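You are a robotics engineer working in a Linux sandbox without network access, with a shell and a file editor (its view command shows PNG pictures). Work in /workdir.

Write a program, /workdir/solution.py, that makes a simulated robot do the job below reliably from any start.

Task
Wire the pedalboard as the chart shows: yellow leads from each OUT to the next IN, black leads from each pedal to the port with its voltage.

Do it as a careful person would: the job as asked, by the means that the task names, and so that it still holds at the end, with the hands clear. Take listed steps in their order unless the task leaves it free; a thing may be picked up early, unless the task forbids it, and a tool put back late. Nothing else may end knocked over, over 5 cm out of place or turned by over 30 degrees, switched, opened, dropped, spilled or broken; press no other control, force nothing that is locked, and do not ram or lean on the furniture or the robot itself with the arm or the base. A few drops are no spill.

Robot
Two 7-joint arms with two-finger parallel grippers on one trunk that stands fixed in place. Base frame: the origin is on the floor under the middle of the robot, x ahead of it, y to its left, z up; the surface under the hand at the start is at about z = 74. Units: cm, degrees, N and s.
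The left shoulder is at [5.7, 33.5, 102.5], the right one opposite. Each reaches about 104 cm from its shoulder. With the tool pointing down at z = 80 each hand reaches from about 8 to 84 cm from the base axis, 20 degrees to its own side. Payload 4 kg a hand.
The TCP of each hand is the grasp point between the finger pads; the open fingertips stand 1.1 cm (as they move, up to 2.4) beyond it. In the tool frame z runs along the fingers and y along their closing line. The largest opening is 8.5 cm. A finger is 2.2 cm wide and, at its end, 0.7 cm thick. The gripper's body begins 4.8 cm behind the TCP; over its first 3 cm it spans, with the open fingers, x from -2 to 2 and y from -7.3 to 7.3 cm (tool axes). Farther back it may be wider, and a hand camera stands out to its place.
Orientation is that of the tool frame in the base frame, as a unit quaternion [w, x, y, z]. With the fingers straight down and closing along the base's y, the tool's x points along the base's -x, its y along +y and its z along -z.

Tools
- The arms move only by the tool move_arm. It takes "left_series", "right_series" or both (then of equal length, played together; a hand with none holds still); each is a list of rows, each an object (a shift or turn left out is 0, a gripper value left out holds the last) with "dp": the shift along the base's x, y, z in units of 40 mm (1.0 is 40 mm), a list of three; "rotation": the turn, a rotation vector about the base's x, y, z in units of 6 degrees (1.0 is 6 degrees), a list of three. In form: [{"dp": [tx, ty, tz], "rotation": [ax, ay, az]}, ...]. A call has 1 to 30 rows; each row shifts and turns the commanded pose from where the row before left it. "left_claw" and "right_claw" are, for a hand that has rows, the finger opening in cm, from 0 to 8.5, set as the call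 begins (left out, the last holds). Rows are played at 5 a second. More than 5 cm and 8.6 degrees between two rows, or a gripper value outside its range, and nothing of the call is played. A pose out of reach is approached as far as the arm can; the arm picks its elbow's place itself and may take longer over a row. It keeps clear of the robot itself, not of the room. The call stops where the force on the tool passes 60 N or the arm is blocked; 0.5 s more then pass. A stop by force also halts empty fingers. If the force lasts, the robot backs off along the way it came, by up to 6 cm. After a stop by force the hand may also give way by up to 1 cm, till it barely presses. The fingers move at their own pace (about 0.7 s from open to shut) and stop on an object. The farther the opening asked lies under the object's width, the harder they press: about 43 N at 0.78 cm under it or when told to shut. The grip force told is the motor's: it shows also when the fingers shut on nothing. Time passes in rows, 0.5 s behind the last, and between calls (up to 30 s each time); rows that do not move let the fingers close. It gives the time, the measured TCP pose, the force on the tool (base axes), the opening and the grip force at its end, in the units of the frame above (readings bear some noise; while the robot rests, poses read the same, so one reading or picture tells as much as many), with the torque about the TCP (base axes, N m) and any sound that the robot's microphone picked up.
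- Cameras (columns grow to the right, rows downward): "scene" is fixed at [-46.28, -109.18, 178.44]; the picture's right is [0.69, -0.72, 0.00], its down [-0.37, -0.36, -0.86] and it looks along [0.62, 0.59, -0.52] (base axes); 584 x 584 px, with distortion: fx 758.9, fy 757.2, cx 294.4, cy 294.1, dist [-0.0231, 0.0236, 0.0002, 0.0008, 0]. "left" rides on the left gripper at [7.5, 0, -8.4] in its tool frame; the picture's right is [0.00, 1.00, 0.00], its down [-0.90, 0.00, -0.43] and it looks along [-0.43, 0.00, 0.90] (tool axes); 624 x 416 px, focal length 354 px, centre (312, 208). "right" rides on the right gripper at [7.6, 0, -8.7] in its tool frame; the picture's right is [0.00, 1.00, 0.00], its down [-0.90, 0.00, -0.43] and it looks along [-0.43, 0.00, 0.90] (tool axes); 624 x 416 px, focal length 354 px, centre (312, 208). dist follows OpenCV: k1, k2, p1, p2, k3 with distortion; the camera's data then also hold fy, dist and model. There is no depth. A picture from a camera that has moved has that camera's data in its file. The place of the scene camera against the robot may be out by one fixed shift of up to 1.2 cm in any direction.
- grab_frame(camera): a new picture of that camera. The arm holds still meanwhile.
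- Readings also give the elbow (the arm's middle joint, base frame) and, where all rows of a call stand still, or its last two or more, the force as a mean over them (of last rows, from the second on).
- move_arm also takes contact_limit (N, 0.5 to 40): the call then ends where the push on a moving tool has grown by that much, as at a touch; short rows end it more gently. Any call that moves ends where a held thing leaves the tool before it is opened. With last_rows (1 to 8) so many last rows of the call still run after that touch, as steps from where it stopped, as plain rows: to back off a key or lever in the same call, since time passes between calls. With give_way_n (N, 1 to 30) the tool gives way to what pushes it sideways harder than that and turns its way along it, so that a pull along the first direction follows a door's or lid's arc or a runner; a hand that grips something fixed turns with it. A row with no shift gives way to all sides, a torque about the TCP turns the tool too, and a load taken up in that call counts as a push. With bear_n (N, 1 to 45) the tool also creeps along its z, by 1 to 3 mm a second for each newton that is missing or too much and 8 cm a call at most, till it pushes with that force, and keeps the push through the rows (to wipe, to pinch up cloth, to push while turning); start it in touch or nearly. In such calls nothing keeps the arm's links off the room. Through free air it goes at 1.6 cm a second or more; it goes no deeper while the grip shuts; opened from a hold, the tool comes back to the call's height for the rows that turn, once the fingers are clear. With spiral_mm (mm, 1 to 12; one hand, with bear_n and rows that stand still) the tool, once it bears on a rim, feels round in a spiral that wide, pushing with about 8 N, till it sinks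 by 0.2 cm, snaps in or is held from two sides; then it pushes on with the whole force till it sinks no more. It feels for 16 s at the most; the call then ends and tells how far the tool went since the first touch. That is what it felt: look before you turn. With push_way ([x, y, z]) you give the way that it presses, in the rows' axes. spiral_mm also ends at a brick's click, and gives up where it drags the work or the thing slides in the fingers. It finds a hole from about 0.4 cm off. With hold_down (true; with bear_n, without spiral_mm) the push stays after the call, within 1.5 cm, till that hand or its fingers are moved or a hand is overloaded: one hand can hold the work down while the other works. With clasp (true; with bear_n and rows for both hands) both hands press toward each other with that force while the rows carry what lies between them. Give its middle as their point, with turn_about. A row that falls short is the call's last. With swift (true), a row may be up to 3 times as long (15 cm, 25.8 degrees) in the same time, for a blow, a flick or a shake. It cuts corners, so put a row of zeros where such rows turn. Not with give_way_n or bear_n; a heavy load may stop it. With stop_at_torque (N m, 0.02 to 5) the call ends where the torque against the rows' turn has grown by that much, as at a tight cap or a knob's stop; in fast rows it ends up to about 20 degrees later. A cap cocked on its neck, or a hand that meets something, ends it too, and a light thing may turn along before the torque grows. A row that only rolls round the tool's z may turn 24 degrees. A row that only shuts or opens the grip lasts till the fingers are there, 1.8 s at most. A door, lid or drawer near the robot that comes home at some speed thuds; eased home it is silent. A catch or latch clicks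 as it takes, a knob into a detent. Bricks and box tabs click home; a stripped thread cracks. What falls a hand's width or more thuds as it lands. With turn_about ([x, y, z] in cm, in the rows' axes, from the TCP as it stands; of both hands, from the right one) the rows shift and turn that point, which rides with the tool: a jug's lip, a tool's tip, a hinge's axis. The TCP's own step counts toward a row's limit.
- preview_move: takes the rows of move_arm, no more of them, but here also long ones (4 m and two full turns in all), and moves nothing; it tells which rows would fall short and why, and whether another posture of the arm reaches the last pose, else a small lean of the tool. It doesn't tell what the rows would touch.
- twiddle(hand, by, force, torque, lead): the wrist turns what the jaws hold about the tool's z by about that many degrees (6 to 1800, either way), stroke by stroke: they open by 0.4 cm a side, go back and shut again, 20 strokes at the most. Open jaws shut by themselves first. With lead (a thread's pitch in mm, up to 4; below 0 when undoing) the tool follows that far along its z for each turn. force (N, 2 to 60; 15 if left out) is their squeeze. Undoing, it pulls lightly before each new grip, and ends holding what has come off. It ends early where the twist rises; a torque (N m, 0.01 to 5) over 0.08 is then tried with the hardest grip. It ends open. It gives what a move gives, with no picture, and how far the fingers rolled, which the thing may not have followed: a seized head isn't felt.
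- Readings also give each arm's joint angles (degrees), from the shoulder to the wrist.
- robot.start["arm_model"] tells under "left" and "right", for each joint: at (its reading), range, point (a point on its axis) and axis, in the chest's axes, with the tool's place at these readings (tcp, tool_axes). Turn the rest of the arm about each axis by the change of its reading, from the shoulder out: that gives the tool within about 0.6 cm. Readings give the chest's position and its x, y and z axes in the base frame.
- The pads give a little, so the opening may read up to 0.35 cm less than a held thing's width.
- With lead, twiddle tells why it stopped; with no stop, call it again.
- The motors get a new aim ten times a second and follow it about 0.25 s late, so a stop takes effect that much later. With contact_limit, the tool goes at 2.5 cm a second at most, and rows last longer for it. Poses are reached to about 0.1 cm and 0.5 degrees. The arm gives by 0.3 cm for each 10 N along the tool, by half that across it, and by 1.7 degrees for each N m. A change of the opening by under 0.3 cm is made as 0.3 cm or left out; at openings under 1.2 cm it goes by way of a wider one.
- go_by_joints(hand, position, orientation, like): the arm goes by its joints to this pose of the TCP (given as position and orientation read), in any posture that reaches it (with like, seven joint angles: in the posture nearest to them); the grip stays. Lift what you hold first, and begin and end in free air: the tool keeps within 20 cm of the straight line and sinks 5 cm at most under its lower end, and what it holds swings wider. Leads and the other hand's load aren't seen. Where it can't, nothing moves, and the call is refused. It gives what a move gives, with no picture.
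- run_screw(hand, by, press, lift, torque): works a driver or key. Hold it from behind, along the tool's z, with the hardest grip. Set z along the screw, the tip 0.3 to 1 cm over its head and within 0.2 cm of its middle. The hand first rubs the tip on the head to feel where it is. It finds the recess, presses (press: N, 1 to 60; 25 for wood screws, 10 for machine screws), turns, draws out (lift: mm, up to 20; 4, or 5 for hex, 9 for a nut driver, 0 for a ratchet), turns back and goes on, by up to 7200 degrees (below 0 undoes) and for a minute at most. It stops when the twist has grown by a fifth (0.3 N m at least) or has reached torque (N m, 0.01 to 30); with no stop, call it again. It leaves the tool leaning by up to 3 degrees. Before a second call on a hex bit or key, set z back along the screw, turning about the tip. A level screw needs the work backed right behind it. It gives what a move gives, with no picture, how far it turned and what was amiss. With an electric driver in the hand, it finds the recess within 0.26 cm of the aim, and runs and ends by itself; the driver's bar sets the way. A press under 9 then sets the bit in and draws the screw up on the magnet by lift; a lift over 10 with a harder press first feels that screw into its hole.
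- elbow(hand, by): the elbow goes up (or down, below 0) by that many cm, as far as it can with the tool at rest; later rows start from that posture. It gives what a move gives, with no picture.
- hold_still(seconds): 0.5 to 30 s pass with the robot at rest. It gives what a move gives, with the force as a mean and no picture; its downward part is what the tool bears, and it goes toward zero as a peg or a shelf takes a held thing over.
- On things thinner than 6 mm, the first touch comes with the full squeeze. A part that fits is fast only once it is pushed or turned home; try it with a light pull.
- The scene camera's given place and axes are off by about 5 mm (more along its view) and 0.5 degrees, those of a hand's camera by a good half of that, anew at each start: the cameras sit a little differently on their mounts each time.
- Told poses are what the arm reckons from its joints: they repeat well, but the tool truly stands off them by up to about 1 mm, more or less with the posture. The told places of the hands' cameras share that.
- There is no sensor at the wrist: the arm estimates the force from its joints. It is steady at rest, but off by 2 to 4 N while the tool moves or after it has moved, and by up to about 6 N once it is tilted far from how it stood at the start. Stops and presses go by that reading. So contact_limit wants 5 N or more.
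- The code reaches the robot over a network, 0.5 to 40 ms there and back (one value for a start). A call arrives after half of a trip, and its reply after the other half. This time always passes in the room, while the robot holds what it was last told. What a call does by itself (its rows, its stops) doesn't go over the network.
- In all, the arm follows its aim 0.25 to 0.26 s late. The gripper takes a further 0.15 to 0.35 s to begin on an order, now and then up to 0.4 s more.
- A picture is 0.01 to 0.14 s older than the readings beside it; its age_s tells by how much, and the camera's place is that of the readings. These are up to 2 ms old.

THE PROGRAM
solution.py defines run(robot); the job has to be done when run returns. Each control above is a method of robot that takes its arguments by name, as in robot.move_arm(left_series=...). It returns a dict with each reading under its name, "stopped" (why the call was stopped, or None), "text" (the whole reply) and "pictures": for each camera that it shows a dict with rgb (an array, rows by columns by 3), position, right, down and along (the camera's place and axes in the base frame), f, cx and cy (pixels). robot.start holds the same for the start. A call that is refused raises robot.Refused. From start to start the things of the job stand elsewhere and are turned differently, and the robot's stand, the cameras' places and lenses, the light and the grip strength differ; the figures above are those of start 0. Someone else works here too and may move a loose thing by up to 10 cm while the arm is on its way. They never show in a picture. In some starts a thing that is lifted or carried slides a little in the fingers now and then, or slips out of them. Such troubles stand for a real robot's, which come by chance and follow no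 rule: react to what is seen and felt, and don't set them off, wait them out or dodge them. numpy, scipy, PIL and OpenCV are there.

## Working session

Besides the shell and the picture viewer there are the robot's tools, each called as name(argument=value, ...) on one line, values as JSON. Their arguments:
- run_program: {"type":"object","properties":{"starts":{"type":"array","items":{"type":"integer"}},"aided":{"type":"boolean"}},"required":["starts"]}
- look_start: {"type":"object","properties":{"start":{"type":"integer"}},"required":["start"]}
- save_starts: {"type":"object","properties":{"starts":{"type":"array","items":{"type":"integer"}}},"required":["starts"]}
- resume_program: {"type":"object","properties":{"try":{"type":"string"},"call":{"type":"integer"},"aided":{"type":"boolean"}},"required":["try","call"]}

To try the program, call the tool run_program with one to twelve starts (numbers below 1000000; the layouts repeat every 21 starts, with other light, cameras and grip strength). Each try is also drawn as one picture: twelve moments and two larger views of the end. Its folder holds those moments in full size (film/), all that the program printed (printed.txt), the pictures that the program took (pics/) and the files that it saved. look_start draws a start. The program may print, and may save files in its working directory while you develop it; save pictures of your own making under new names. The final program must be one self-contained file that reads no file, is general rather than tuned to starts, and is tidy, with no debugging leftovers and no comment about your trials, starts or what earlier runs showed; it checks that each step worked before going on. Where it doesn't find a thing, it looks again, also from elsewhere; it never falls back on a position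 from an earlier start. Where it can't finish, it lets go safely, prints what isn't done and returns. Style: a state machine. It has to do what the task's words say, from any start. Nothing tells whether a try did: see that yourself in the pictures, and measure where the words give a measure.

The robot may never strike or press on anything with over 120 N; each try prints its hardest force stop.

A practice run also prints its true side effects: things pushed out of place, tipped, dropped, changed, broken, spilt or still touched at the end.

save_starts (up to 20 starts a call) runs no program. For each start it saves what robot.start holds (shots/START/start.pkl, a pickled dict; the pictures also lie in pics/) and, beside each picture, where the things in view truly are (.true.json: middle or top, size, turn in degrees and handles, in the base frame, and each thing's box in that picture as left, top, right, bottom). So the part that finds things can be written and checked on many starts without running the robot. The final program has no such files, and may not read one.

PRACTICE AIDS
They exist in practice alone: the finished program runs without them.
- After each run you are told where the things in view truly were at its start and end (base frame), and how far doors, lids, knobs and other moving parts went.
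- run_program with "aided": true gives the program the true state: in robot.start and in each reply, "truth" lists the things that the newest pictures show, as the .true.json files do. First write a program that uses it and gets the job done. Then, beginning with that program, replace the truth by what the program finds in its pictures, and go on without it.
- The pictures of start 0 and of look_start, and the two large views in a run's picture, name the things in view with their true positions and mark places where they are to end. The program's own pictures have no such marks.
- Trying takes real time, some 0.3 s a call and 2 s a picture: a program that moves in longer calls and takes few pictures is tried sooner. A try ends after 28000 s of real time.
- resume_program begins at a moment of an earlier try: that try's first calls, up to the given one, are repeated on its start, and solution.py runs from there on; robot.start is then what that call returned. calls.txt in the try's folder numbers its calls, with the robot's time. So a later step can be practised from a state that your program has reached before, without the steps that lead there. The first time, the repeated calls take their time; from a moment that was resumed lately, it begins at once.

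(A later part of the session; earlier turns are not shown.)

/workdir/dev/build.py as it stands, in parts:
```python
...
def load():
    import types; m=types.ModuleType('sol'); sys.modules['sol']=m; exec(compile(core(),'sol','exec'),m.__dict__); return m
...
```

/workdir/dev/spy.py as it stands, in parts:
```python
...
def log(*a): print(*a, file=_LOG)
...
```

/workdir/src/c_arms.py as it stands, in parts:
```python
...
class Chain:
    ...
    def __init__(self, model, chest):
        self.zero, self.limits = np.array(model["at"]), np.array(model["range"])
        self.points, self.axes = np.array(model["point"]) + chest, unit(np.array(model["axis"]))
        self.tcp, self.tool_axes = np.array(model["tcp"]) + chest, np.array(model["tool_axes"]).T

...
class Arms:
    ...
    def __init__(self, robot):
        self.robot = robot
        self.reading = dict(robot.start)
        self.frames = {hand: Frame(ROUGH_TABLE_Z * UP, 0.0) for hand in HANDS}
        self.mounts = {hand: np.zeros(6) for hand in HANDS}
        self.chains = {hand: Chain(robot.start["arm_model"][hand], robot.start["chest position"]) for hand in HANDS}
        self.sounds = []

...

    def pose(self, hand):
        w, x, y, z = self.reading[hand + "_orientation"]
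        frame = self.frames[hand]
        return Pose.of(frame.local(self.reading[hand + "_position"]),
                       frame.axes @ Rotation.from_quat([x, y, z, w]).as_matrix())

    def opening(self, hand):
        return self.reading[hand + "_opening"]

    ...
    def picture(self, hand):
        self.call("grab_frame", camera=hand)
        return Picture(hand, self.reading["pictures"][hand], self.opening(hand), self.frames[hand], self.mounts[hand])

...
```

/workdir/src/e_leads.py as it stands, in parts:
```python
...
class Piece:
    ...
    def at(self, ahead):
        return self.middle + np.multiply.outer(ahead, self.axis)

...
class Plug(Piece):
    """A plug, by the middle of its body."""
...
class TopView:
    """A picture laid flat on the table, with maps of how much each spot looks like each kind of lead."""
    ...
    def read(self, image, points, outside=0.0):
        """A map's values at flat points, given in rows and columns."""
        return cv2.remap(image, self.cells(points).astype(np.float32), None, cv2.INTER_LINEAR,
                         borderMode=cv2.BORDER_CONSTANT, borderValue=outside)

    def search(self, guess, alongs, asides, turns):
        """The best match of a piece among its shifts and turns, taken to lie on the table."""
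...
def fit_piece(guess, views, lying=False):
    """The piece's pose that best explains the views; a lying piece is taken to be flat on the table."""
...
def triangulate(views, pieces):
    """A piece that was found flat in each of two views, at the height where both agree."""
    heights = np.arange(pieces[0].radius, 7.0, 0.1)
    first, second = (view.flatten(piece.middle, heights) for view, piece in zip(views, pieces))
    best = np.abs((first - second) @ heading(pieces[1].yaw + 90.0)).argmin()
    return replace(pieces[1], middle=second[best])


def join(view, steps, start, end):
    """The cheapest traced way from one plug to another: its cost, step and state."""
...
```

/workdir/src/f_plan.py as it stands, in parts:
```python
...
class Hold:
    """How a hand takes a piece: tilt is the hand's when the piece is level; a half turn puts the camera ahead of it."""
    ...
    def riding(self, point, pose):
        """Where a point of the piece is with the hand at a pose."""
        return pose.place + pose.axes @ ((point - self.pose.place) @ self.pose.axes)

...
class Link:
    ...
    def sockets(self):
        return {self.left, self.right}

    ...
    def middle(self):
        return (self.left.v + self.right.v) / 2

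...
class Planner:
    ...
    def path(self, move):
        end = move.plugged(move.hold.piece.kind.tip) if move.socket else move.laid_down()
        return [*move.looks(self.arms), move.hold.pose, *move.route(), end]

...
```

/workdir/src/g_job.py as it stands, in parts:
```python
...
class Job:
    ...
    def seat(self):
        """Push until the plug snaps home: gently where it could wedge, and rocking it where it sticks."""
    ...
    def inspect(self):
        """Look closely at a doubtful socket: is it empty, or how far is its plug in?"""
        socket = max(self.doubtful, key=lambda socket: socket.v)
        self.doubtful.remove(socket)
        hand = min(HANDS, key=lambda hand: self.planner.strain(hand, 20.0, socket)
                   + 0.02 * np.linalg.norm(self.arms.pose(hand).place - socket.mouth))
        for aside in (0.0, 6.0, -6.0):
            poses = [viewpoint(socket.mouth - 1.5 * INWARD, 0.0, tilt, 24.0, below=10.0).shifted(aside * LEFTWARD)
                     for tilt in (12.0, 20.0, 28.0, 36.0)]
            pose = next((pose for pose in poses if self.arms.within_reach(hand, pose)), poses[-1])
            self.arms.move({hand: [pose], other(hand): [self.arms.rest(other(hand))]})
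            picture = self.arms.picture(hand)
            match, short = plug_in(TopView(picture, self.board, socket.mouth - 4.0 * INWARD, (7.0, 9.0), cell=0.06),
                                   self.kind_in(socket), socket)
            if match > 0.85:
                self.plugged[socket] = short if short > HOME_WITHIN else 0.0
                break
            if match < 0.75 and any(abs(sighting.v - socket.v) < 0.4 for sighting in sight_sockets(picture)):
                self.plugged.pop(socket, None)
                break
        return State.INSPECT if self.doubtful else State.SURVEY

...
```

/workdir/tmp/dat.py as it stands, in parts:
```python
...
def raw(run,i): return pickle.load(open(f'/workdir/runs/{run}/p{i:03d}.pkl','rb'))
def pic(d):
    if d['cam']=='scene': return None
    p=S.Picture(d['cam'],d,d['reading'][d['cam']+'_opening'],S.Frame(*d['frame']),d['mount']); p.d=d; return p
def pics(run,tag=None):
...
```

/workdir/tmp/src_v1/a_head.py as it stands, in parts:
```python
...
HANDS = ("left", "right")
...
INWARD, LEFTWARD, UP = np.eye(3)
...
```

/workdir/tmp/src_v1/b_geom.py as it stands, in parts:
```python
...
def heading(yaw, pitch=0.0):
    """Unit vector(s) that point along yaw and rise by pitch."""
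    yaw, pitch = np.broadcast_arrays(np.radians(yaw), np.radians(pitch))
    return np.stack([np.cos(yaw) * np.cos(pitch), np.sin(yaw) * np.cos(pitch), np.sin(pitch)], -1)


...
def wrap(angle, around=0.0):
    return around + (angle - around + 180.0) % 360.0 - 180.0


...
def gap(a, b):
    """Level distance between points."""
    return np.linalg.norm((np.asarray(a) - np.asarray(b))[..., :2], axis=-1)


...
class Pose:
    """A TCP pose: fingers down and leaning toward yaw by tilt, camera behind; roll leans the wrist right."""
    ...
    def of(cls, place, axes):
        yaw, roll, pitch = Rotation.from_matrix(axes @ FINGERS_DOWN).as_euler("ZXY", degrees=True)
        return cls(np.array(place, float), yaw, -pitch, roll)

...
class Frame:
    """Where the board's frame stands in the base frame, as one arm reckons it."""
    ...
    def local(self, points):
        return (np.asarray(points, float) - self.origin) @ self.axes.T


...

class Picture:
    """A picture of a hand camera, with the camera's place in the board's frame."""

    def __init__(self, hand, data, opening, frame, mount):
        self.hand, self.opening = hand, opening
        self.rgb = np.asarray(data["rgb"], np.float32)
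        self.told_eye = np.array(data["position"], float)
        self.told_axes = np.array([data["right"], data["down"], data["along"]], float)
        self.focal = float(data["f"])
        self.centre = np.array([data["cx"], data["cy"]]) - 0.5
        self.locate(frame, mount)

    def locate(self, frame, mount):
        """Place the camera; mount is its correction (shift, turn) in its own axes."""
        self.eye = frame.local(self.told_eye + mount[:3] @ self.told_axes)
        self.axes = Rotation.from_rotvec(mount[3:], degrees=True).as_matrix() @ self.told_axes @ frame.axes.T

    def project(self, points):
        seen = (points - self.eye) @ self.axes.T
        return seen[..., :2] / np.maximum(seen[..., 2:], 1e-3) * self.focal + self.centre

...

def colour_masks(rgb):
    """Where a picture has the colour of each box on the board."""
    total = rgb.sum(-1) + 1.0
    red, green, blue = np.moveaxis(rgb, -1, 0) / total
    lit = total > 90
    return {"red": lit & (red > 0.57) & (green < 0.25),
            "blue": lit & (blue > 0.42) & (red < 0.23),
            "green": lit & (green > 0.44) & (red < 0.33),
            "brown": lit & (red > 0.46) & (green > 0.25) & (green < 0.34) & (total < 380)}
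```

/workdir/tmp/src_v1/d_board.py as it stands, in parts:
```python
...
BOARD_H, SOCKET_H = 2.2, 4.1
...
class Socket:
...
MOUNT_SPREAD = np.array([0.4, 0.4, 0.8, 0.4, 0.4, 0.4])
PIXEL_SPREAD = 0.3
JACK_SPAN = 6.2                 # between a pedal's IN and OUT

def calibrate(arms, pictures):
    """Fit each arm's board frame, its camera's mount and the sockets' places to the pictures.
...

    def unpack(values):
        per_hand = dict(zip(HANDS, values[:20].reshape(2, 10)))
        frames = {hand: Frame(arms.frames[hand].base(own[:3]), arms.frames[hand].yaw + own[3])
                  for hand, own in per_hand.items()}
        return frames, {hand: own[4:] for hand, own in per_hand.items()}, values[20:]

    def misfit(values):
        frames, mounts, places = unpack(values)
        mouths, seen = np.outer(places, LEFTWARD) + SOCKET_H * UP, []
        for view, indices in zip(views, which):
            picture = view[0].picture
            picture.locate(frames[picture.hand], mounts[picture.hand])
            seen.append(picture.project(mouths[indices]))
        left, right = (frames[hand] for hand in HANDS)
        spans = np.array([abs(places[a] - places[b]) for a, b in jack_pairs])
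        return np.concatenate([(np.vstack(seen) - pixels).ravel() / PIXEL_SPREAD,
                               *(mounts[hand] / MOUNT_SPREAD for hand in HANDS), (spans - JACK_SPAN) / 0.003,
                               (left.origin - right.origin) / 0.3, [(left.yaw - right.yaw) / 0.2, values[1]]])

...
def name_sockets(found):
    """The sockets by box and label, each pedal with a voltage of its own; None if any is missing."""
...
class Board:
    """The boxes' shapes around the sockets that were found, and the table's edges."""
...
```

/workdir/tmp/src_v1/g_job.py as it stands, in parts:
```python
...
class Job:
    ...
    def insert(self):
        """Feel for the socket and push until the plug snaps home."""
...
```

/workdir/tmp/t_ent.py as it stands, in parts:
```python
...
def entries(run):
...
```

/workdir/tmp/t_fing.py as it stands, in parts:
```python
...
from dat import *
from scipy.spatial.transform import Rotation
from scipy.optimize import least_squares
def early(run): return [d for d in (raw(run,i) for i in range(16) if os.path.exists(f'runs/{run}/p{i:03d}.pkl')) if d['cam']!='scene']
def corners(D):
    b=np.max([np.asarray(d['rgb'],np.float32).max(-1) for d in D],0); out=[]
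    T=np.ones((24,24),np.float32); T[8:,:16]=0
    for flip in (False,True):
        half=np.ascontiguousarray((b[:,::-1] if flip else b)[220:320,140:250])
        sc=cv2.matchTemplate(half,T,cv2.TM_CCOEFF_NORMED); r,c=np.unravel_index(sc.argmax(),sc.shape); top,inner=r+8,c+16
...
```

```bash
cd /workdir; cp -r src tmp/src_v2; python3 - <<'E'
def sub(f,a,b):
    s=open(f).read(); assert s.count(a)==1,(f,a,s.count(a)); open(f,'w').write(s.replace(a,b))
sub('src/b_geom.py','''    def __init__(self, hand, data, opening, frame, mount):
        self.hand, self.opening = hand, opening
''','''    def __init__(self, hand, data, opening, tool, frame, mount):
        self.hand, self.opening, self.tool = hand, opening, tool
''')
sub('src/b_geom.py','''        self.axes = Rotation.from_rotvec(mount[3:], degrees=True).as_matrix() @ self.told_axes @ frame.axes.T
''','''        self.axes = Rotation.from_rotvec(mount[3:], degrees=True).as_matrix() @ self.told_axes @ frame.axes.T
        self.fingertips = frame.local(self.tool[0] + OPEN_FINGERTIPS @ self.tool[1].T)
''')
sub('src/b_geom.py','''class Picture:
''','''OPEN_FINGERTIPS = np.array([[0.81, -4.26, 1.26], [0.81, 4.26, 1.26]])     # their inner corners, in the tool frame


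class Picture:
''')
sub('src/b_geom.py','''def colour_masks(rgb):''','''def sight_fingertips(pictures):
    """The pixels of the open fingertips' inner corners, which stay dark in all of a hand's pictures; or None."""
    def dark_length(strip):
        strip = strip.mean(1)
        return ((strip[-2:].mean() - strip) / (strip[-2:].mean() - strip[:2].mean())).sum() - 0.5

    brightest, corner, pixels = np.max([picture.rgb.max(-1) for picture in pictures], axis=0), np.ones((24, 24), np.float32), []
    corner[8:, :16] = 0.0
    for columns in (np.arange(140, 250), np.arange(483, 373, -1)):
        part = np.ascontiguousarray(brightest[220:320, columns])
        _, match, _, (left, top) = cv2.minMaxLoc(cv2.matchTemplate(part, corner, cv2.TM_CCOEFF_NORMED))
        if match < 0.8:
            return None
        part = part[top:top + 24, left:left + 24]
        pixels.append([np.interp(left + 11 + dark_length(part[13:24, 11:23].T), range(len(columns)), columns),
                       220 + top + 12 - dark_length(part[12:2:-1, 3:11])])
    return np.array(pixels)


def colour_masks(rgb):''')
sub('src/c_arms.py','''    def pose(self, hand):
        w, x, y, z = self.reading[hand + "_orientation"]
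        frame = self.frames[hand]
        return Pose.of(frame.local(self.reading[hand + "_position"]),
                       frame.axes @ Rotation.from_quat([x, y, z, w]).as_matrix())
''','''    def tool(self, hand):
        """The TCP's place and axes in the base frame."""
        w, x, y, z = self.reading[hand + "_orientation"]
        return np.array(self.reading[hand + "_position"]), Rotation.from_quat([x, y, z, w]).as_matrix()

    def pose(self, hand):
        place, axes = self.tool(hand)
        return Pose.of(self.frames[hand].local(place), self.frames[hand].axes @ axes)
''')
sub('src/c_arms.py','''        return Picture(hand, self.reading["pictures"][hand], self.opening(hand), self.frames[hand], self.mounts[hand])''',
'''        return Picture(hand, self.reading["pictures"][hand], self.opening(hand), self.tool(hand),
                       self.frames[hand], self.mounts[hand])''')
sub('src/d_board.py','''    def unpack(values):''','''    by_hand = [[picture for picture in pictures if picture.hand == hand] for hand in HANDS]
    fingertips = [(own[0], sight_fingertips(own)) for own in by_hand if own]

    def unpack(values):''')
sub('src/d_board.py','''        mouths, seen = np.outer(places, LEFTWARD) + SOCKET_H * UP, []
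        for view, indices in zip(views, which):
            picture = view[0].picture
            picture.locate(frames[picture.hand], mounts[picture.hand])
            seen.append(picture.project(mouths[indices]))
''','''        mouths = np.outer(places, LEFTWARD) + SOCKET_H * UP
        for picture in pictures:
            picture.locate(frames[picture.hand], mounts[picture.hand])
        seen = [view[0].picture.project(mouths[indices]) for view, indices in zip(views, which)]
        ties = [(picture.project(picture.fingertips) - corners).ravel() / FINGER_SPREAD
                for picture, corners in fingertips if corners is not None]
''')
sub('src/d_board.py','''.ravel() / PIXEL_SPREAD,
''','''.ravel() / PIXEL_SPREAD, *ties,
''')
sub('src/d_board.py','PIXEL_SPREAD = 0.3\n','PIXEL_SPREAD, FINGER_SPREAD = 0.3, 0.05\n')
sub('tmp/dat.py','''def pic(d):
    if d['cam']=='scene': return None
    p=S.Picture(d['cam'],d,d['reading'][d['cam']+'_opening'],S.Frame(*d['frame']),d['mount']); p.d=d; return p''','''from scipy.spatial.transform import Rotation
def tool(d):
    h=d['cam']; w,x,y,z=d['reading'][h+'_orientation']; return np.array(d['reading'][h+'_position']),Rotation.from_quat([x,y,z,w]).as_matrix()
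def pic(d,cal=None):
    if d['cam']=='scene': return None
    h=d['cam']; F,m=(S.Frame(*d['frame']),d['mount']) if cal is None else (S.Frame(*cal[0][h]),cal[1][h])
    p=S.Picture(h,d,d['reading'][h+'_opening'],tool(d),F,m); p.d=d; p.F=F; p.pose=S.Pose.of(F.local(p.tool[0]),F.axes@p.tool[1]); return p
def cal(run): return pickle.load(open(f'/workdir/runs/{run}/cal2.pkl','rb'))''')
E
cat > tmp/t_cal2.py <<'E'
import sys,re,os,types; sys.path.insert(0,'/workdir/tmp')
from dat import *
out=[]
for run in sorted(glob.glob('runs/01[67]_*')):
    run=run[5:]; D=[d for d in (raw(run,i) for i in range(16)) if d['tag']=='READ_SOCKETS']; P=[pic(d) for d in D]
    arms=types.SimpleNamespace(frames={h:S.Frame(*D[0]['frame']) for h in S.HANDS},mounts={h:np.zeros(6) for h in S.HANDS})
    S.calibrate(arms,P); f=S.calibrate(arms,P); so=S.name_sockets(f)
    pickle.dump(({h:(F.origin,F.yaw) for h,F in arms.frames.items()},arms.mounts,{k:(s.label,s.v) for k,s in so.items()}),open(f'runs/{run}/cal2.pkl','wb'))
    l,r=(arms.frames[h] for h in S.HANDS)
    print(run,l.origin,r.origin,'%.2f %.2f'%(l.yaw,r.yaw),[S.sight_fingertips([p for p in P if p.hand==h]) is not None for h in S.HANDS],arms.mounts['left'],arms.mounts['right'])
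    if not run.endswith('t6'): out.append([l.origin[0],r.origin[0],l.origin[2],r.origin[2],l.origin[1]-r.origin[1],l.yaw,r.yaw])
print(np.mean(out,0),np.std(out,0))
E
python3 tmp/t_cal2.py
```

```text
016_start0 [70.63 -2.17 73.92] [70.89 -2.26 74.  ] 0.13 -0.16 [True, True] [ 0.08 -0.14 -1.01  0.15  0.05  0.02] [ 0.13 -0.19  0.45  0.23  0.16 -0.2 ]
016_start1 [70.77 -6.55 73.97] [70.67 -6.43 74.  ] -0.20 0.04 [True, True] [-0.1  -0.03 -0.41  0.37 -0.2  -0.26] [ 0.07 -0.06 -0.11  0.09 -0.2  -0.12]
016_start4 [70.69 -6.77 73.93] [70.82 -6.74 73.9 ] 0.09 -0.15 [True, True] [ 0.12  0.05  0.16 -0.1  -0.26  0.06] [ 0.02 -0.06 -0.31  0.25  0.19 -0.3 ]
016_start6 [63.39 36.54 74.02] [63.51 36.54 74.09] 44.58 45.24 [True, True] [ 0.09 -0.16  0.07  0.1   0.05 -0.11] [ 0.11  0.39 -0.65  0.33 -0.18  0.09]
017_start0 [70.62 -2.16 73.95] [70.86 -2.28 74.01] 0.04 -0.09 [True, True] [ 0.08 -0.11 -0.99  0.14  0.07 -0.04] [ 0.12 -0.18  0.45  0.18  0.12 -0.17]
017_start1 [70.7  -6.85 73.91] [70.67 -6.7  73.93] -0.29 0.04 [True, True] [-0.03 -0.02 -0.41  0.15 -0.03 -0.3 ] [ 0.06 -0.09 -0.1   0.08 -0.19 -0.09]
017_start15 [ 70.77 -16.42  73.97] [ 70.79 -16.41  73.9 ] 0.11 -0.12 [True, True] [-0.25 -0.07 -0.12  0.15 -0.29  0.15] [ 0.01 -0.35  0.31  0.01 -0.28 -0.05]
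017_start18 [70.74 -8.49 73.96] [70.7  -8.34 73.99] -0.38 0.21 [True, True] [ 0.2   0.03 -0.13  0.07  0.27 -0.48] [-0.26  0.14  0.3   0.19  0.18  0.01]
017_start3 [70.7  -8.64 73.95] [70.83 -8.28 73.91] -0.25 0.03 [True, True] [ 0.19  0.09  0.23 -0.15  0.57 -0.01] [-0.09  0.3   0.36  0.1  -0.32 -0.09]
017_start6 [63.38 36.61 74.01] [63.49 36.7  73.93] 44.65 45.11 [True, True] [ 0.08 -0.15  0.06  0.06 -0.04 -0.06] [ 0.24  0.34 -0.59  0.26  0.09  0.07]
017_start7 [70.9  -6.54 73.99] [70.81 -6.8  74.02] 0.50 -0.17 [True, True] [-0.34  0.04 -0.08 -0.02 -0.5  -0.38] [ 0.04 -0.21  0.39  0.3   0.12 -0.  ]
017_start9 [70.68  1.29 74.01] [70.78  1.22 73.74] -0.19 -0.17 [True, False] [-0.46 -0.19 -0.12  0.36 -0.    0.09] [ 0.32 -0.09  0.23  0.14  0.52 -0.02]
[70.72 70.78 73.96 73.94 -0.03 -0.04 -0.05] [0.08 0.07 0.03 0.08 0.17 0.25 0.12]
```

```bash
cd /workdir; cat > /tmp/a.py <<'E'
import sys,re,os,types; sys.path.insert(0,'/workdir/tmp')
from dat import *
T=np.ones((24,24),np.float32); T[8:,:16]=0; ims=[]
for run in sorted(glob.glob('runs/01[67]_*')):
    run=run[5:]; D=[d for d in (raw(run,i) for i in range(16)) if d['tag']=='READ_SOCKETS']
    for h in S.HANDS:
        b=np.max([np.asarray(d['rgb'],np.float32).max(-1) for d in D if d['cam']==h],0); o=[]
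        for c in (np.arange(140,250),np.arange(483,373,-1)):
            part=np.ascontiguousarray(b[220:320,c]); o.append(cv2.matchTemplate(part,T,cv2.TM_CCOEFF_NORMED).max()); ims.append(part)
        print(run,h,np.round(o,2),end=' | ')
cv2.imwrite('tmp/v.png',np.vstack([np.hstack(ims[i:i+12]) for i in range(0,48,12)]))
E
python3 /tmp/a.py
```

```text
016_start0 left [0.89 0.93] | 016_start0 right [0.92 0.9 ] | 016_start1 left [0.88 0.93] | 016_start1 right [0.93 0.9 ] | 016_start4 left [0.92 0.94] | 016_start4 right [0.91 0.88] | 016_start6 left [0.93 0.92] | 016_start6 right [0.95 0.84] | 017_start0 left [0.89 0.92] | 017_start0 right [0.92 0.91] | 017_start1 left [0.88 0.94] | 017_start1 right [0.93 0.91] | 017_start15 left [0.9  0.92] | 017_start15 right [0.94 0.91] | 017_start18 left [0.89 0.88] | 017_start18 right [0.92 0.84] | 017_start3 left [0.84 0.93] | 017_start3 right [0.91 0.8 ] | 017_start6 left [0.93 0.93] | 017_start6 right [0.95 0.85] | 017_start7 left [0.91 0.94] | 017_start7 right [0.93 0.91] | 017_start9 left [0.86 0.92] | 017_start9 right [0.91 0.8 ] | [ WARN:0@1.534] global loadsave.cpp:1063 imwrite_ Unsupported depth image for selected encoder is fallbacked to CV_8U.
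```

View /workdir/tmp/v.png

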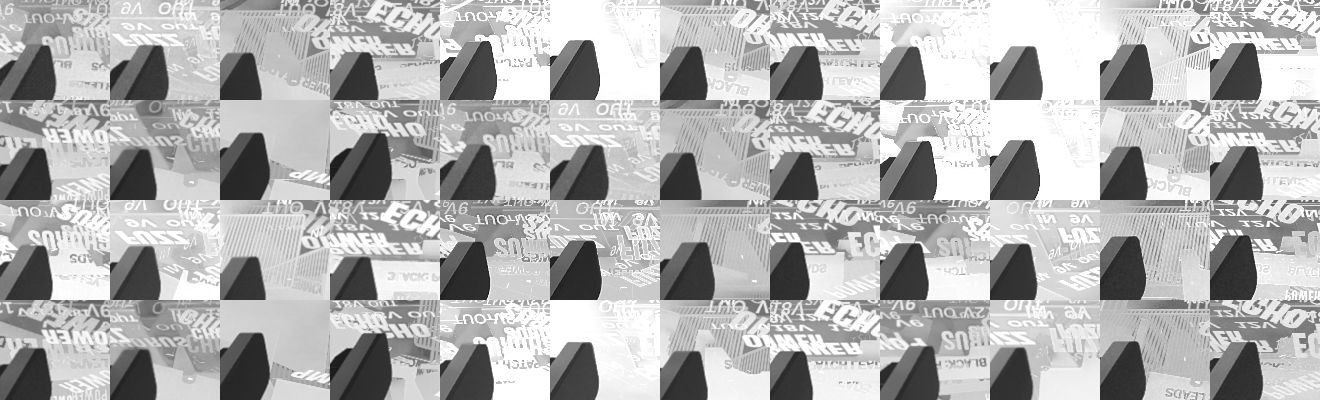

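```bash
cd /workdir; cat > tmp/ed.py <<'E'
def sub(f,a,b):
    f='/workdir/'+f; s=open(f).read(); assert s.count(a)==1,(f,a,s.count(a)); open(f,'w').write(s.replace(a,b))
def between(f,a,b,new):
    f='/workdir/'+f; s=open(f).read(); assert s.count(a)==1,(f,a,s.count(a)); i=s.index(a); j=s.index(b,i+1) if b else len(s); open(f,'w').write(s[:i]+new+s[j:])
E
cd tmp; python3 - <<'E'
from ed import *
sub('src/b_geom.py','part = np.ascontiguousarray(brightest[220:320, columns])','part = np.minimum(brightest[220:320, columns], np.median(brightest[220:320, columns]))')
sub('src/b_geom.py','match < 0.8','match < 0.75')
E
cd ..; python3 tmp/t_cal2.py | cut -c1-90
cat > tmp/t_look.py <<'E'
import sys,re; sys.path.insert(0,'/workdir/tmp')
from dat import *
from dataclasses import replace
def boardof(run):
    C=cal(run); B=S.Board({k:S.Socket(k[0],l,v) for k,(l,v) in C[2].items()}); B.front,B.left,B.right=-21,B.middle+57,B.middle-62; return C,B
def looks(run):
    L=open(f'runs/{run}/log.txt').read().split('\n')
    for i,l in enumerate(L):
        g=re.match(r'MOVE (\d+) (\w+) (\w+) (Plug|Piece)\((\S+) (\S+) (\S+) y(\S+) p',l)
        if g:
            j=next(k for k in range(i,len(L)) if L[k].startswith('LOOK ->')); P=[int(x) for x in re.findall(r'pic (\d+) \w+ LOOK','\n'.join(L[i:j]))]
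            kind=S.PATCH if g[3]=='yellow' else S.POWER
            yield int(g[1]),getattr(S,g[4])(kind,np.array([float(g[5]),float(g[6]),float(g[7])]),float(g[8])),P,L[j+1].strip(),'SETBACK' in L[j]
def truth(p,piece):
    T=[t for t in p.d['truth'] or [] if 'plug' in t['name'] and ('patch' in t['name'])==(piece.kind is S.PATCH)]
    if not T: return None
    t=min(T,key=lambda t:S.gap(p.F.local(t['centre']),piece.middle)); c=p.F.local(t['centre'])
    if S.gap(c,piece.middle)>2.5: return None
    yaw=t['yaw']+90-p.F.yaw; yaw=piece.yaw+S.wrap(2*(yaw-piece.yaw))/2
    return c-S.heading(yaw)*(piece.kind.tip-1)/2,yaw,t['tilt']-90,t['centre'][2]-74
if __name__=='__main__':
  for run in sys.argv[1:]:
    C,B=boardof(run)
    for n,piece,P,seen,sb in looks(run):
        if len(P)<2 or not isinstance(piece,S.Plug): continue
        views=[];si=[]
        for i in P:
            views.append(S.TopView(pic(raw(run,i),C),B,piece.middle,(9.,9.),cell=0.06)); piece=views[-1].search(piece,np.arange(-2.4,2.5,.3),np.arange(-3,3.1,.2),range(-24,25,8)); si.append(piece)
        f=S.fit_piece(S.triangulate(views,si),views); g=S.fit_piece(f,views,lying=True); g1=S.fit_piece(f,views[1:],lying=True); t=truth(views[1].picture,f)
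        e=lambda q:'(%.2f %.2f y%.0f)'%((q.middle-t[0])@S.heading(t[1]),(q.middle-t[0])@S.heading(t[1]+90),q.yaw-t[1]) if t else ''
        print(run[9:],n,views[0].picture.hand[0],piece.kind.name[0],'free h%.2f p%.0f m%.2f'%(f.middle[2]-f.radius,f.pitch,f.match),'flat m%.2f m%.2f'%(g.match,g1.match),e(g1),'TRUE h%.2f p%d'%(t[3]-f.radius,t[2]) if t else '','SB'*sb)
E
python3 tmp/t_look.py 017_start1 017_start3 017_start9 017_start15
```

```text
016_start0 [70.62 -2.16 73.92] [70.87 -2.26 74.01] 0.08 -0.09 [True, True] [ 0.08 -0.15 -1
016_start1 [70.76 -6.55 73.97] [70.66 -6.44 74.  ] -0.23 0.06 [True, True] [-0.09 -0.04 -0
016_start4 [70.69 -6.76 73.93] [70.81 -6.74 73.9 ] 0.09 -0.12 [True, True] [ 0.12  0.05  0
016_start6 [63.41 36.55 74.01] [63.51 36.54 74.09] 44.66 45.24 [True, True] [ 0.08 -0.16  
017_start0 [70.65 -2.16 73.93] [70.84 -2.25 74.  ] 0.16 -0.02 [True, True] [ 0.08 -0.12 -1
017_start1 [70.7  -6.85 73.92] [70.67 -6.7  73.93] -0.31 0.04 [True, True] [-0.03 -0.02 -0
017_start15 [ 70.78 -16.41  73.96] [ 70.77 -16.43  73.9 ] 0.15 -0.05 [True, True] [-0.25 -
017_start18 [70.78 -8.5  73.95] [70.71 -8.32 73.99] -0.25 0.19 [True, True] [ 0.19  0.03 -
017_start3 [70.71 -8.64 73.95] [70.82 -8.27 73.92] -0.20 0.06 [True, True] [ 0.18  0.08  0
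017_start6 [63.4  36.62 74.  ] [63.48 36.7  73.93] 44.72 45.13 [True, True] [ 0.07 -0.15  
017_start7 [70.89 -6.54 73.99] [70.81 -6.81 74.02] 0.48 -0.15 [True, True] [-0.34  0.03 -0
017_start9 [70.72  1.27 73.99] [70.63  1.19 73.92] -0.05 0.48 [True, True] [-0.46 -0.19 -0
[70.73 70.76 73.95 73.96 -0.03 -0.01  0.04] [0.07 0.08 0.03 0.05 0.17 0.23 0.17]
1 1 r b free h0.03 p2 m0.89 flat m0.89 m0.89 (-0.22 -0.09 y0) TRUE h-0.05 p0 
1 2 r b free h0.11 p2 m0.89 flat m0.89 m0.89   
1 3 l y free h0.03 p-3 m0.98 flat m0.98 m0.98 (-0.14 0.06 y-3) TRUE h0.00 p-1 
1 4 r y free h0.03 p0 m0.96 flat m0.96 m0.96 (-0.03 -0.13 y0) TRUE h0.00 p0 
1 5 r y free h-0.08 p-3 m0.97 flat m0.97 m0.98 (-0.14 -0.07 y-0) TRUE h0.00 p0 
1 6 l y free h-0.00 p-2 m0.98 flat m0.98 m0.98 (-0.14 -0.00 y1) TRUE h0.00 p0 
1 7 l y free h-0.06 p-2 m0.97 flat m0.97 m0.97 (0.05 0.18 y-1) TRUE h0.00 p0 
1 9 l y free h0.09 p-3 m0.98 flat m0.98 m0.98 (-0.17 0.05 y0) TRUE h0.00 p0 
1 10 l b free h0.06 p1 m0.92 flat m0.92 m0.92 (-0.27 -0.08 y0) TRUE h0.05 p0 
1 11 l b free h0.02 p2 m0.92 flat m0.92 m0.92 (-0.25 -0.03 y0) TRUE h0.05 p0 
1 12 r b free h-0.14 p10 m0.88 flat m0.86 m0.87 (-0.11 -0.01 y-2) TRUE h0.05 p0 
1 13 l b free h0.61 p-19 m0.89 flat m0.49 m0.88 (0.27 0.18 y0) TRUE h0.45 p-20 SB
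1 14 r b free h0.48 p-20 m0.89 flat m0.52 m0.81 (0.13 -0.05 y10) TRUE h0.45 p-20 SB
1 16 l b free h0.65 p-19 m0.89 flat m0.50 m0.89 (0.22 0.17 y1) TRUE h0.45 p-20 SB
1 17 r b free h0.51 p-20 m0.88 flat m0.51 m0.81 (0.12 -0.06 y10) TRUE h0.45 p-20 SB
1 20 l b free h0.01 p4 m0.92 flat m0.92 m0.92 (0.04 0.12 y-1) TRUE h0.05 p0 
1 21 r b free h-0.18 p9 m0.93 flat m0.91 m0.93   
1 22 r b free h-0.04 p7 m0.89 flat m0.88 m0.89   
1 23 r b free h-0.11 p3 m0.92 flat m0.92 m0.93 (-0.13 0.07 y0) TRUE h0.05 p0 
1 24 r b free h0.14 p3 m0.86 flat m0.85 m0.85 (-0.13 -0.03 y0) TRUE h0.05 p0 
1 26 r y free h-0.05 p-2 m0.97 flat m0.97 m0.97 (-0.19 -0.08 y1) TRUE h0.00 p0 
1 28 r b free h-0.06 p3 m0.86 flat m0.86 m0.86 (-0.15 -0.08 y1) TRUE h0.05 p0 
1 30 r y free h-0.04 p-1 m0.96 flat m0.96 m0.96 (-0.08 -0.02 y-0) TRUE h0.00 p0 
1 32 r b free h0.11 p11 m0.85 flat m0.84 m0.86 (-0.14 0.20 y-5) TRUE h0.25 p-9 
1 33 r b free h-0.09 p9 m0.90 flat m0.88 m0.89 (-0.10 -0.02 y-2) TRUE h0.05 p0 
1 34 r b free h0.11 p6 m0.89 flat m0.89 m0.89 (-0.12 0.00 y-0) TRUE h0.05 p0 
1 35 r y free h-0.14 p-2 m0.98 flat m0.98 m0.98 (-0.06 0.02 y1) TRUE h0.00 p0 
1 36 r y free h0.03 p-2 m0.97 flat m0.97 m0.98 (-0.02 -0.09 y-1) TRUE h0.00 p0 
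3 1 r b free h-0.27 p4 m0.85 flat m0.87 m0.86   
3 2 r y free h0.18 p-2 m0.97 flat m0.97 m0.98 (-0.17 0.01 y0) TRUE h0.00 p0 
3 3 r y free h0.10 p-2 m0.98 flat m0.97 m0.98 (-0.17 0.07 y1) TRUE h0.00 p0 
3 7 l y free h0.46 p-4 m0.96 flat m0.92 m0.98 (-0.09 0.06 y0) TRUE h0.00 p0 
3 8 l y free h0.11 p-3 m0.98 flat m0.98 m0.99 (-0.07 -0.06 y0) TRUE h0.00 p0 
3 10 l y free h-0.26 p-1 m0.98 flat m0.97 m0.98 (-0.06 0.00 y-1) TRUE h0.00 p0 
3 11 l y free h0.17 p-3 m0.98 flat m0.97 m0.98 (-0.09 -0.01 y0) TRUE h0.00 p0 
3 12 l b free h-0.06 p2 m0.92 flat m0.92 m0.92 (-0.21 0.01 y0) TRUE h0.05 p0 
3 13 r b free h-0.04 p7 m0.86 flat m0.85 m0.85 (-0.30 0.03 y-1) TRUE h0.05 p0 
3 14 r b free h-0.08 p8 m0.89 flat m0.87 m0.88 (0.20 -0.16 y2) TRUE h0.05 p0 
3 18 l b free h0.67 p-20 m0.83 flat m0.80 m0.83 (-0.13 0.03 y22) TRUE h0.45 p-20 
3 19 l b free h0.27 p0 m0.93 flat m0.92 m0.95 (-0.11 0.04 y-1) TRUE h0.05 p0 
3 21 l b free h0.18 p4 m0.85 flat m0.83 m0.87 (-0.07 -0.09 y-1) TRUE h0.05 p0 
3 23 r b free h-0.20 p7 m0.88 flat m0.87 m0.89 (-0.14 0.05 y-1) TRUE h0.05 p0 
3 24 l b free h-0.06 p5 m0.92 flat m0.92 m0.96 (-0.10 0.02 y-0) TRUE h0.05 p0 
3 25 r b free h-0.06 p6 m0.85 flat m0.84 m0.85   
3 31 r b free h-0.09 p8 m0.91 flat m0.87 m0.87   
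3 32 r b free h0.15 p6 m0.91 flat m0.89 m0.90   
3 33 r y free h-0.15 p-1 m0.98 flat m0.97 m0.98 (0.08 -0.11 y1) TRUE h0.00 p0 
3 34 r y free h0.09 p-2 m0.98 flat m0.98 m0.99 (-0.12 -0.01 y0) TRUE h0.00 p0 
9 1 r b free h-0.20 p3 m0.85 flat m0.86 m0.86   
9 2 r y free h-0.10 p0 m0.98 flat m0.98 m0.98 (-0.04 -0.01 y0) TRUE h0.00 p0 
9 3 r y free h-0.14 p-0 m0.98 flat m0.98 m0.98 (0.03 0.02 y0) TRUE h0.00 p0 
9 4 l y free h-0.05 p-2 m0.98 flat m0.98 m0.98 (0.07 -0.19 y0) TRUE h0.00 p0 
9 5 l y free h0.29 p-5 m0.98 flat m0.96 m0.99 (0.14 -0.18 y1) TRUE h0.00 p0 
9 7 l y free h-0.16 p-2 m0.99 flat m0.98 m0.99 (0.08 -0.13 y0) TRUE h0.00 p0 
9 8 l y free h-0.31 p-0 m0.97 flat m0.96 m0.97 (-0.11 -0.11 y-0) TRUE h0.00 p0 
9 9 l y free h-0.14 p-2 m0.97 flat m0.97 m0.97 (0.17 -0.20 y-0) TRUE h0.00 p0 
9 10 l b free h0.01 p4 m0.90 flat m0.90 m0.90 (-0.09 -0.23 y1) TRUE h0.05 p0 
9 11 r y free h0.08 p0 m0.98 flat m0.98 m0.98 (0.02 -0.03 y0) TRUE h0.00 p0 
9 12 l b free h-0.01 p7 m0.90 flat m0.89 m0.89 (-0.16 -0.18 y-0) TRUE h0.05 p0 
9 15 r b free h-0.60 p-7 m0.84 flat m0.82 m0.82   
9 17 l b free h0.11 p5 m0.64 flat m0.66 m0.75   SB
9 19 l b free h-0.20 p3 m0.94 flat m0.92 m0.94   
9 20 l b free h-0.31 p7 m0.89 flat m0.87 m0.91   
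9 21 r y free h0.02 p-3 m0.98 flat m0.98 m0.98 (0.01 0.02 y1) TRUE h0.00 p0 
15 1 r b free h-0.13 p3 m0.88 flat m0.87 m0.88   
15 3 l y free h-0.25 p0 m0.99 flat m0.98 m0.99 (0.09 -0.17 y0) TRUE h0.00 p0 
15 4 r y free h-0.03 p1 m0.99 flat m0.98 m0.99 (0.02 0.07 y0) TRUE h0.00 p0 
15 5 l y free h-0.17 p-2 m0.99 flat m0.98 m0.99 (0.13 -0.10 y1) TRUE h0.00 p0 
15 6 r y free h-0.08 p-2 m0.97 flat m0.97 m0.97 (-0.05 0.08 y-0) TRUE h0.00 p0 
15 7 r y free h-0.09 p-2 m0.98 flat m0.98 m0.98 (-0.09 0.11 y1) TRUE h0.00 p0 
15 8 l y free h0.04 p-2 m0.97 flat m0.97 m0.97 (-0.13 -0.18 y0) TRUE h0.00 p0 
15 9 l y free h-0.23 p-1 m0.99 flat m0.98 m0.99 (0.06 -0.09 y1) TRUE h0.00 p0 
15 10 r b free h-0.05 p5 m0.94 flat m0.94 m0.94 (-0.19 0.05 y1) TRUE h0.05 p0 
15 12 r b free h-0.19 p11 m0.88 flat m0.85 m0.87 (-0.20 0.10 y-1) TRUE h0.05 p0 
15 13 r b free h0.45 p-19 m0.90 flat m0.65 m0.82 (0.02 -0.01 y-1) TRUE h0.45 p-20 
15 14 r b free h0.02 p0 m0.95 flat m0.95 m0.95   
15 15 r b free h-0.01 p4 m0.93 flat m0.93 m0.93   
15 16 r b free h-0.91 p3 m0.80 flat m0.55 m0.88   
15 17 r b free h-0.05 p10 m0.89 flat m0.87 m0.88   
15 20 r b free h-0.16 p8 m0.92 flat m0.90 m0.92 (-0.19 -0.01 y2) TRUE h0.05 p0 
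15 25 r y free h-0.04 p-2 m0.98 flat m0.98 m0.99 (-0.02 0.03 y1) TRUE h0.00 p0 
15 26 r y free h-0.08 p-1 m0.97 flat m0.97 m0.98 (-0.04 0.04 y-0) TRUE h0.00 p0 
15 27 r b free h0.26 p-13 m0.93 flat m0.81 m0.95 (-0.01 -0.02 y19) TRUE h0.35 p-12 
15 29 r b free h0.13 p-4 m0.91 flat m0.90 m0.94   
15 31 r b free h0.47 p-21 m0.90 flat m0.69 m0.85   
15 32 r b free h-0.12 p-1 m0.79 flat m0.79 m0.80 (-0.05 -0.09 y-0) TRUE h0.05 p0 
15 33 r b free h-0.08 p5 m0.90 flat m0.90 m0.90 (-0.10 0.03 y-1) TRUE h0.05 p0 
```

```bash
cd /workdir; cat > tmp/t_held.py <<'E'
import sys,re; sys.path.insert(0,'/workdir/tmp')
from dat import *
from dataclasses import replace
from t_ent import entries
from t_look import boardof
def cases(runs):
  for run in runs:
    C,B=boardof(run); E=entries(run); seat={}
    for i in range(400):
        try: d=raw(run,i)
        except FileNotFoundError: break
        if d['tag']=='INSPECT':
            F=S.Frame(*C[0][d['cam']])
            for t in d['truth'] or []:
                if 'plug' in t['name']:
                    c=F.local(t['centre']); k=S.PATCH if 'patch' in t['name'] else S.POWER
                    for s in B.sockets.values():
                        if abs(c[1]-s.v)<.6 and abs(c[0]-(-0.55 if k is S.PATCH else -1.6))<.35 and abs(c[2]-4.1)<.4: seat.setdefault(str(s),[]).append(t['centre'])
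    for e in E:
        g=re.match(r'MOVE \d+ (\w+) (\w+) .*tilt(\S+) .*-> (\w+ \w+)',e['mv']); kind=S.PATCH if g[2]=='yellow' else S.POWER; sn=e['seen'].split('(')[1].split(); pitch=float(sn[4][1:]); h=float(sn[2])
        p=pic(raw(run,e['pic']),C); tilt=float(g[3])
        hold=S.Hold(g[1],S.Plug(kind,np.array([0,0,h]),0.,pitch),tilt) if pitch<-8 else S.Hold(g[1],S.Plug(kind,np.array([0,0,kind.radius]),0.),tilt+pitch)
        guess=S.Plug(kind,hold.riding(hold.piece.middle,p.pose),p.pose.yaw,p.pose.tilt-hold.tilt)
        so=next(s for s in B.sockets.values() if str(s)==g[4]); T=[t for t in p.d['truth'] or [] if 'plug' in t['name'] and S.gap(p.F.local(t['centre']),guess.middle)<1.8 and t['centre'][2]>76.5]
        tr=None
        if T:
            t=T[0]; sg=1 if abs(S.wrap(t['yaw']+90-p.F.yaw))<90 else -1; pt=(t['tilt']-90)*sg; c=p.F.local(t['centre'])
            home=p.F.local(np.median(seat[g[4]],0)) if g[4] in seat else None
            tr=dict(pitch=pt,tip=c+S.heading(p.pose.yaw,pt)*(kind.tip+4.1)/2,mouth=None if home is None else np.array([home[0]+(4.1-kind.tip)/2,home[1],4.1+74-p.F.origin[2]]))
        yield dict(run=run,e=e,p=p,guess=guess,socket=so,truth=tr,hi=h-kind.radius)
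if __name__=='__main__':
    C=list(cases(['017_start%d'%n for n in (1,3,7,18,15,9,6,0)])); 
    for c in C: c['p'].d=None; c['p'].rgb=c['p'].rgb.astype(np.uint8)
    pickle.dump(C,open('tmp/held.pkl','wb')); print(len(C))
E
python3 tmp/t_held.py
cat > tmp/t_held2.py <<'E'
import sys,re; sys.path.insert(0,'/workdir/tmp')
from dat import *
C=pickle.load(open('tmp/held.pkl','rb')); ims=[]
for c in [c for c in C if c['guess'].kind==S.PATCH][:48:3]:
    p=c['p']; im=(255*(p.rgb/255.)**.65).astype(np.uint8)[...,::-1]; im=cv2.resize(im,None,fx=2,fy=2,interpolation=cv2.INTER_CUBIC)
    for q in (c['socket'].mouth,c['guess'].tip,c['guess'].at(1.55)+.7*S.UP,c['guess'].at(-1.55)+.7*S.UP): cv2.circle(im,tuple((p.project(q)*2+.5).round().astype(int).tolist()),2,(255,0,255),-1)
    im=cv2.rotate(im,cv2.ROTATE_180)[20:480,530:718].copy(); cv2.putText(im,'%s:%d t%.0f'%(c['run'][9:],c['e']['pic'],p.pose.tilt),(4,450),0,.5,(255,0,255),2); ims.append(im)
cv2.imwrite('tmp/v.png',np.vstack([np.hstack(ims[i:i+8]) for i in (0,8)]))
E
python3 tmp/t_held2.py
```

```text
102Traceback (most recent call last):
  File "/workdir/tmp/t_held2.py", line 8, in <module>
    cv2.imwrite('tmp/v.png',np.vstack([np.hstack(ims[i:i+8]) for i in (0,8)]))
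                            ~~~~~~~~~^^^^^^^^^^^^^^^^^^^^^^^^^^^^^^^^^^^^^^^^
    return _nx.concatenate(arrs, 0, dtype=dtype, casting=casting)
           ~~~~~~~~~~~~~~~^^^^^^^^^^^^^^^^^^^^^^^^^^^^^^^^^^^^^^^
ValueError: all the input array dimensions except for the concatenation axis must match exactly, but along dimension 1, the array at index 0 has size 1504 and the array at index 1 has size 1316
```

View /workdir/tmp/v.png

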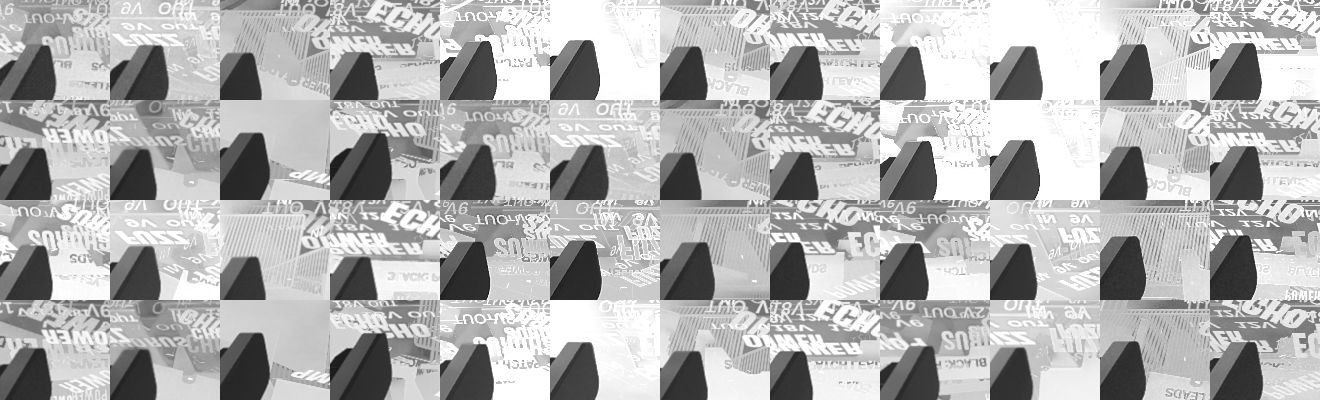

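```bash
cd /workdir; sed -i 's/\[:48:3\]/[:32:2]/' tmp/t_held2.py; python3 tmp/t_held2.py
```

```text
(no output)
```

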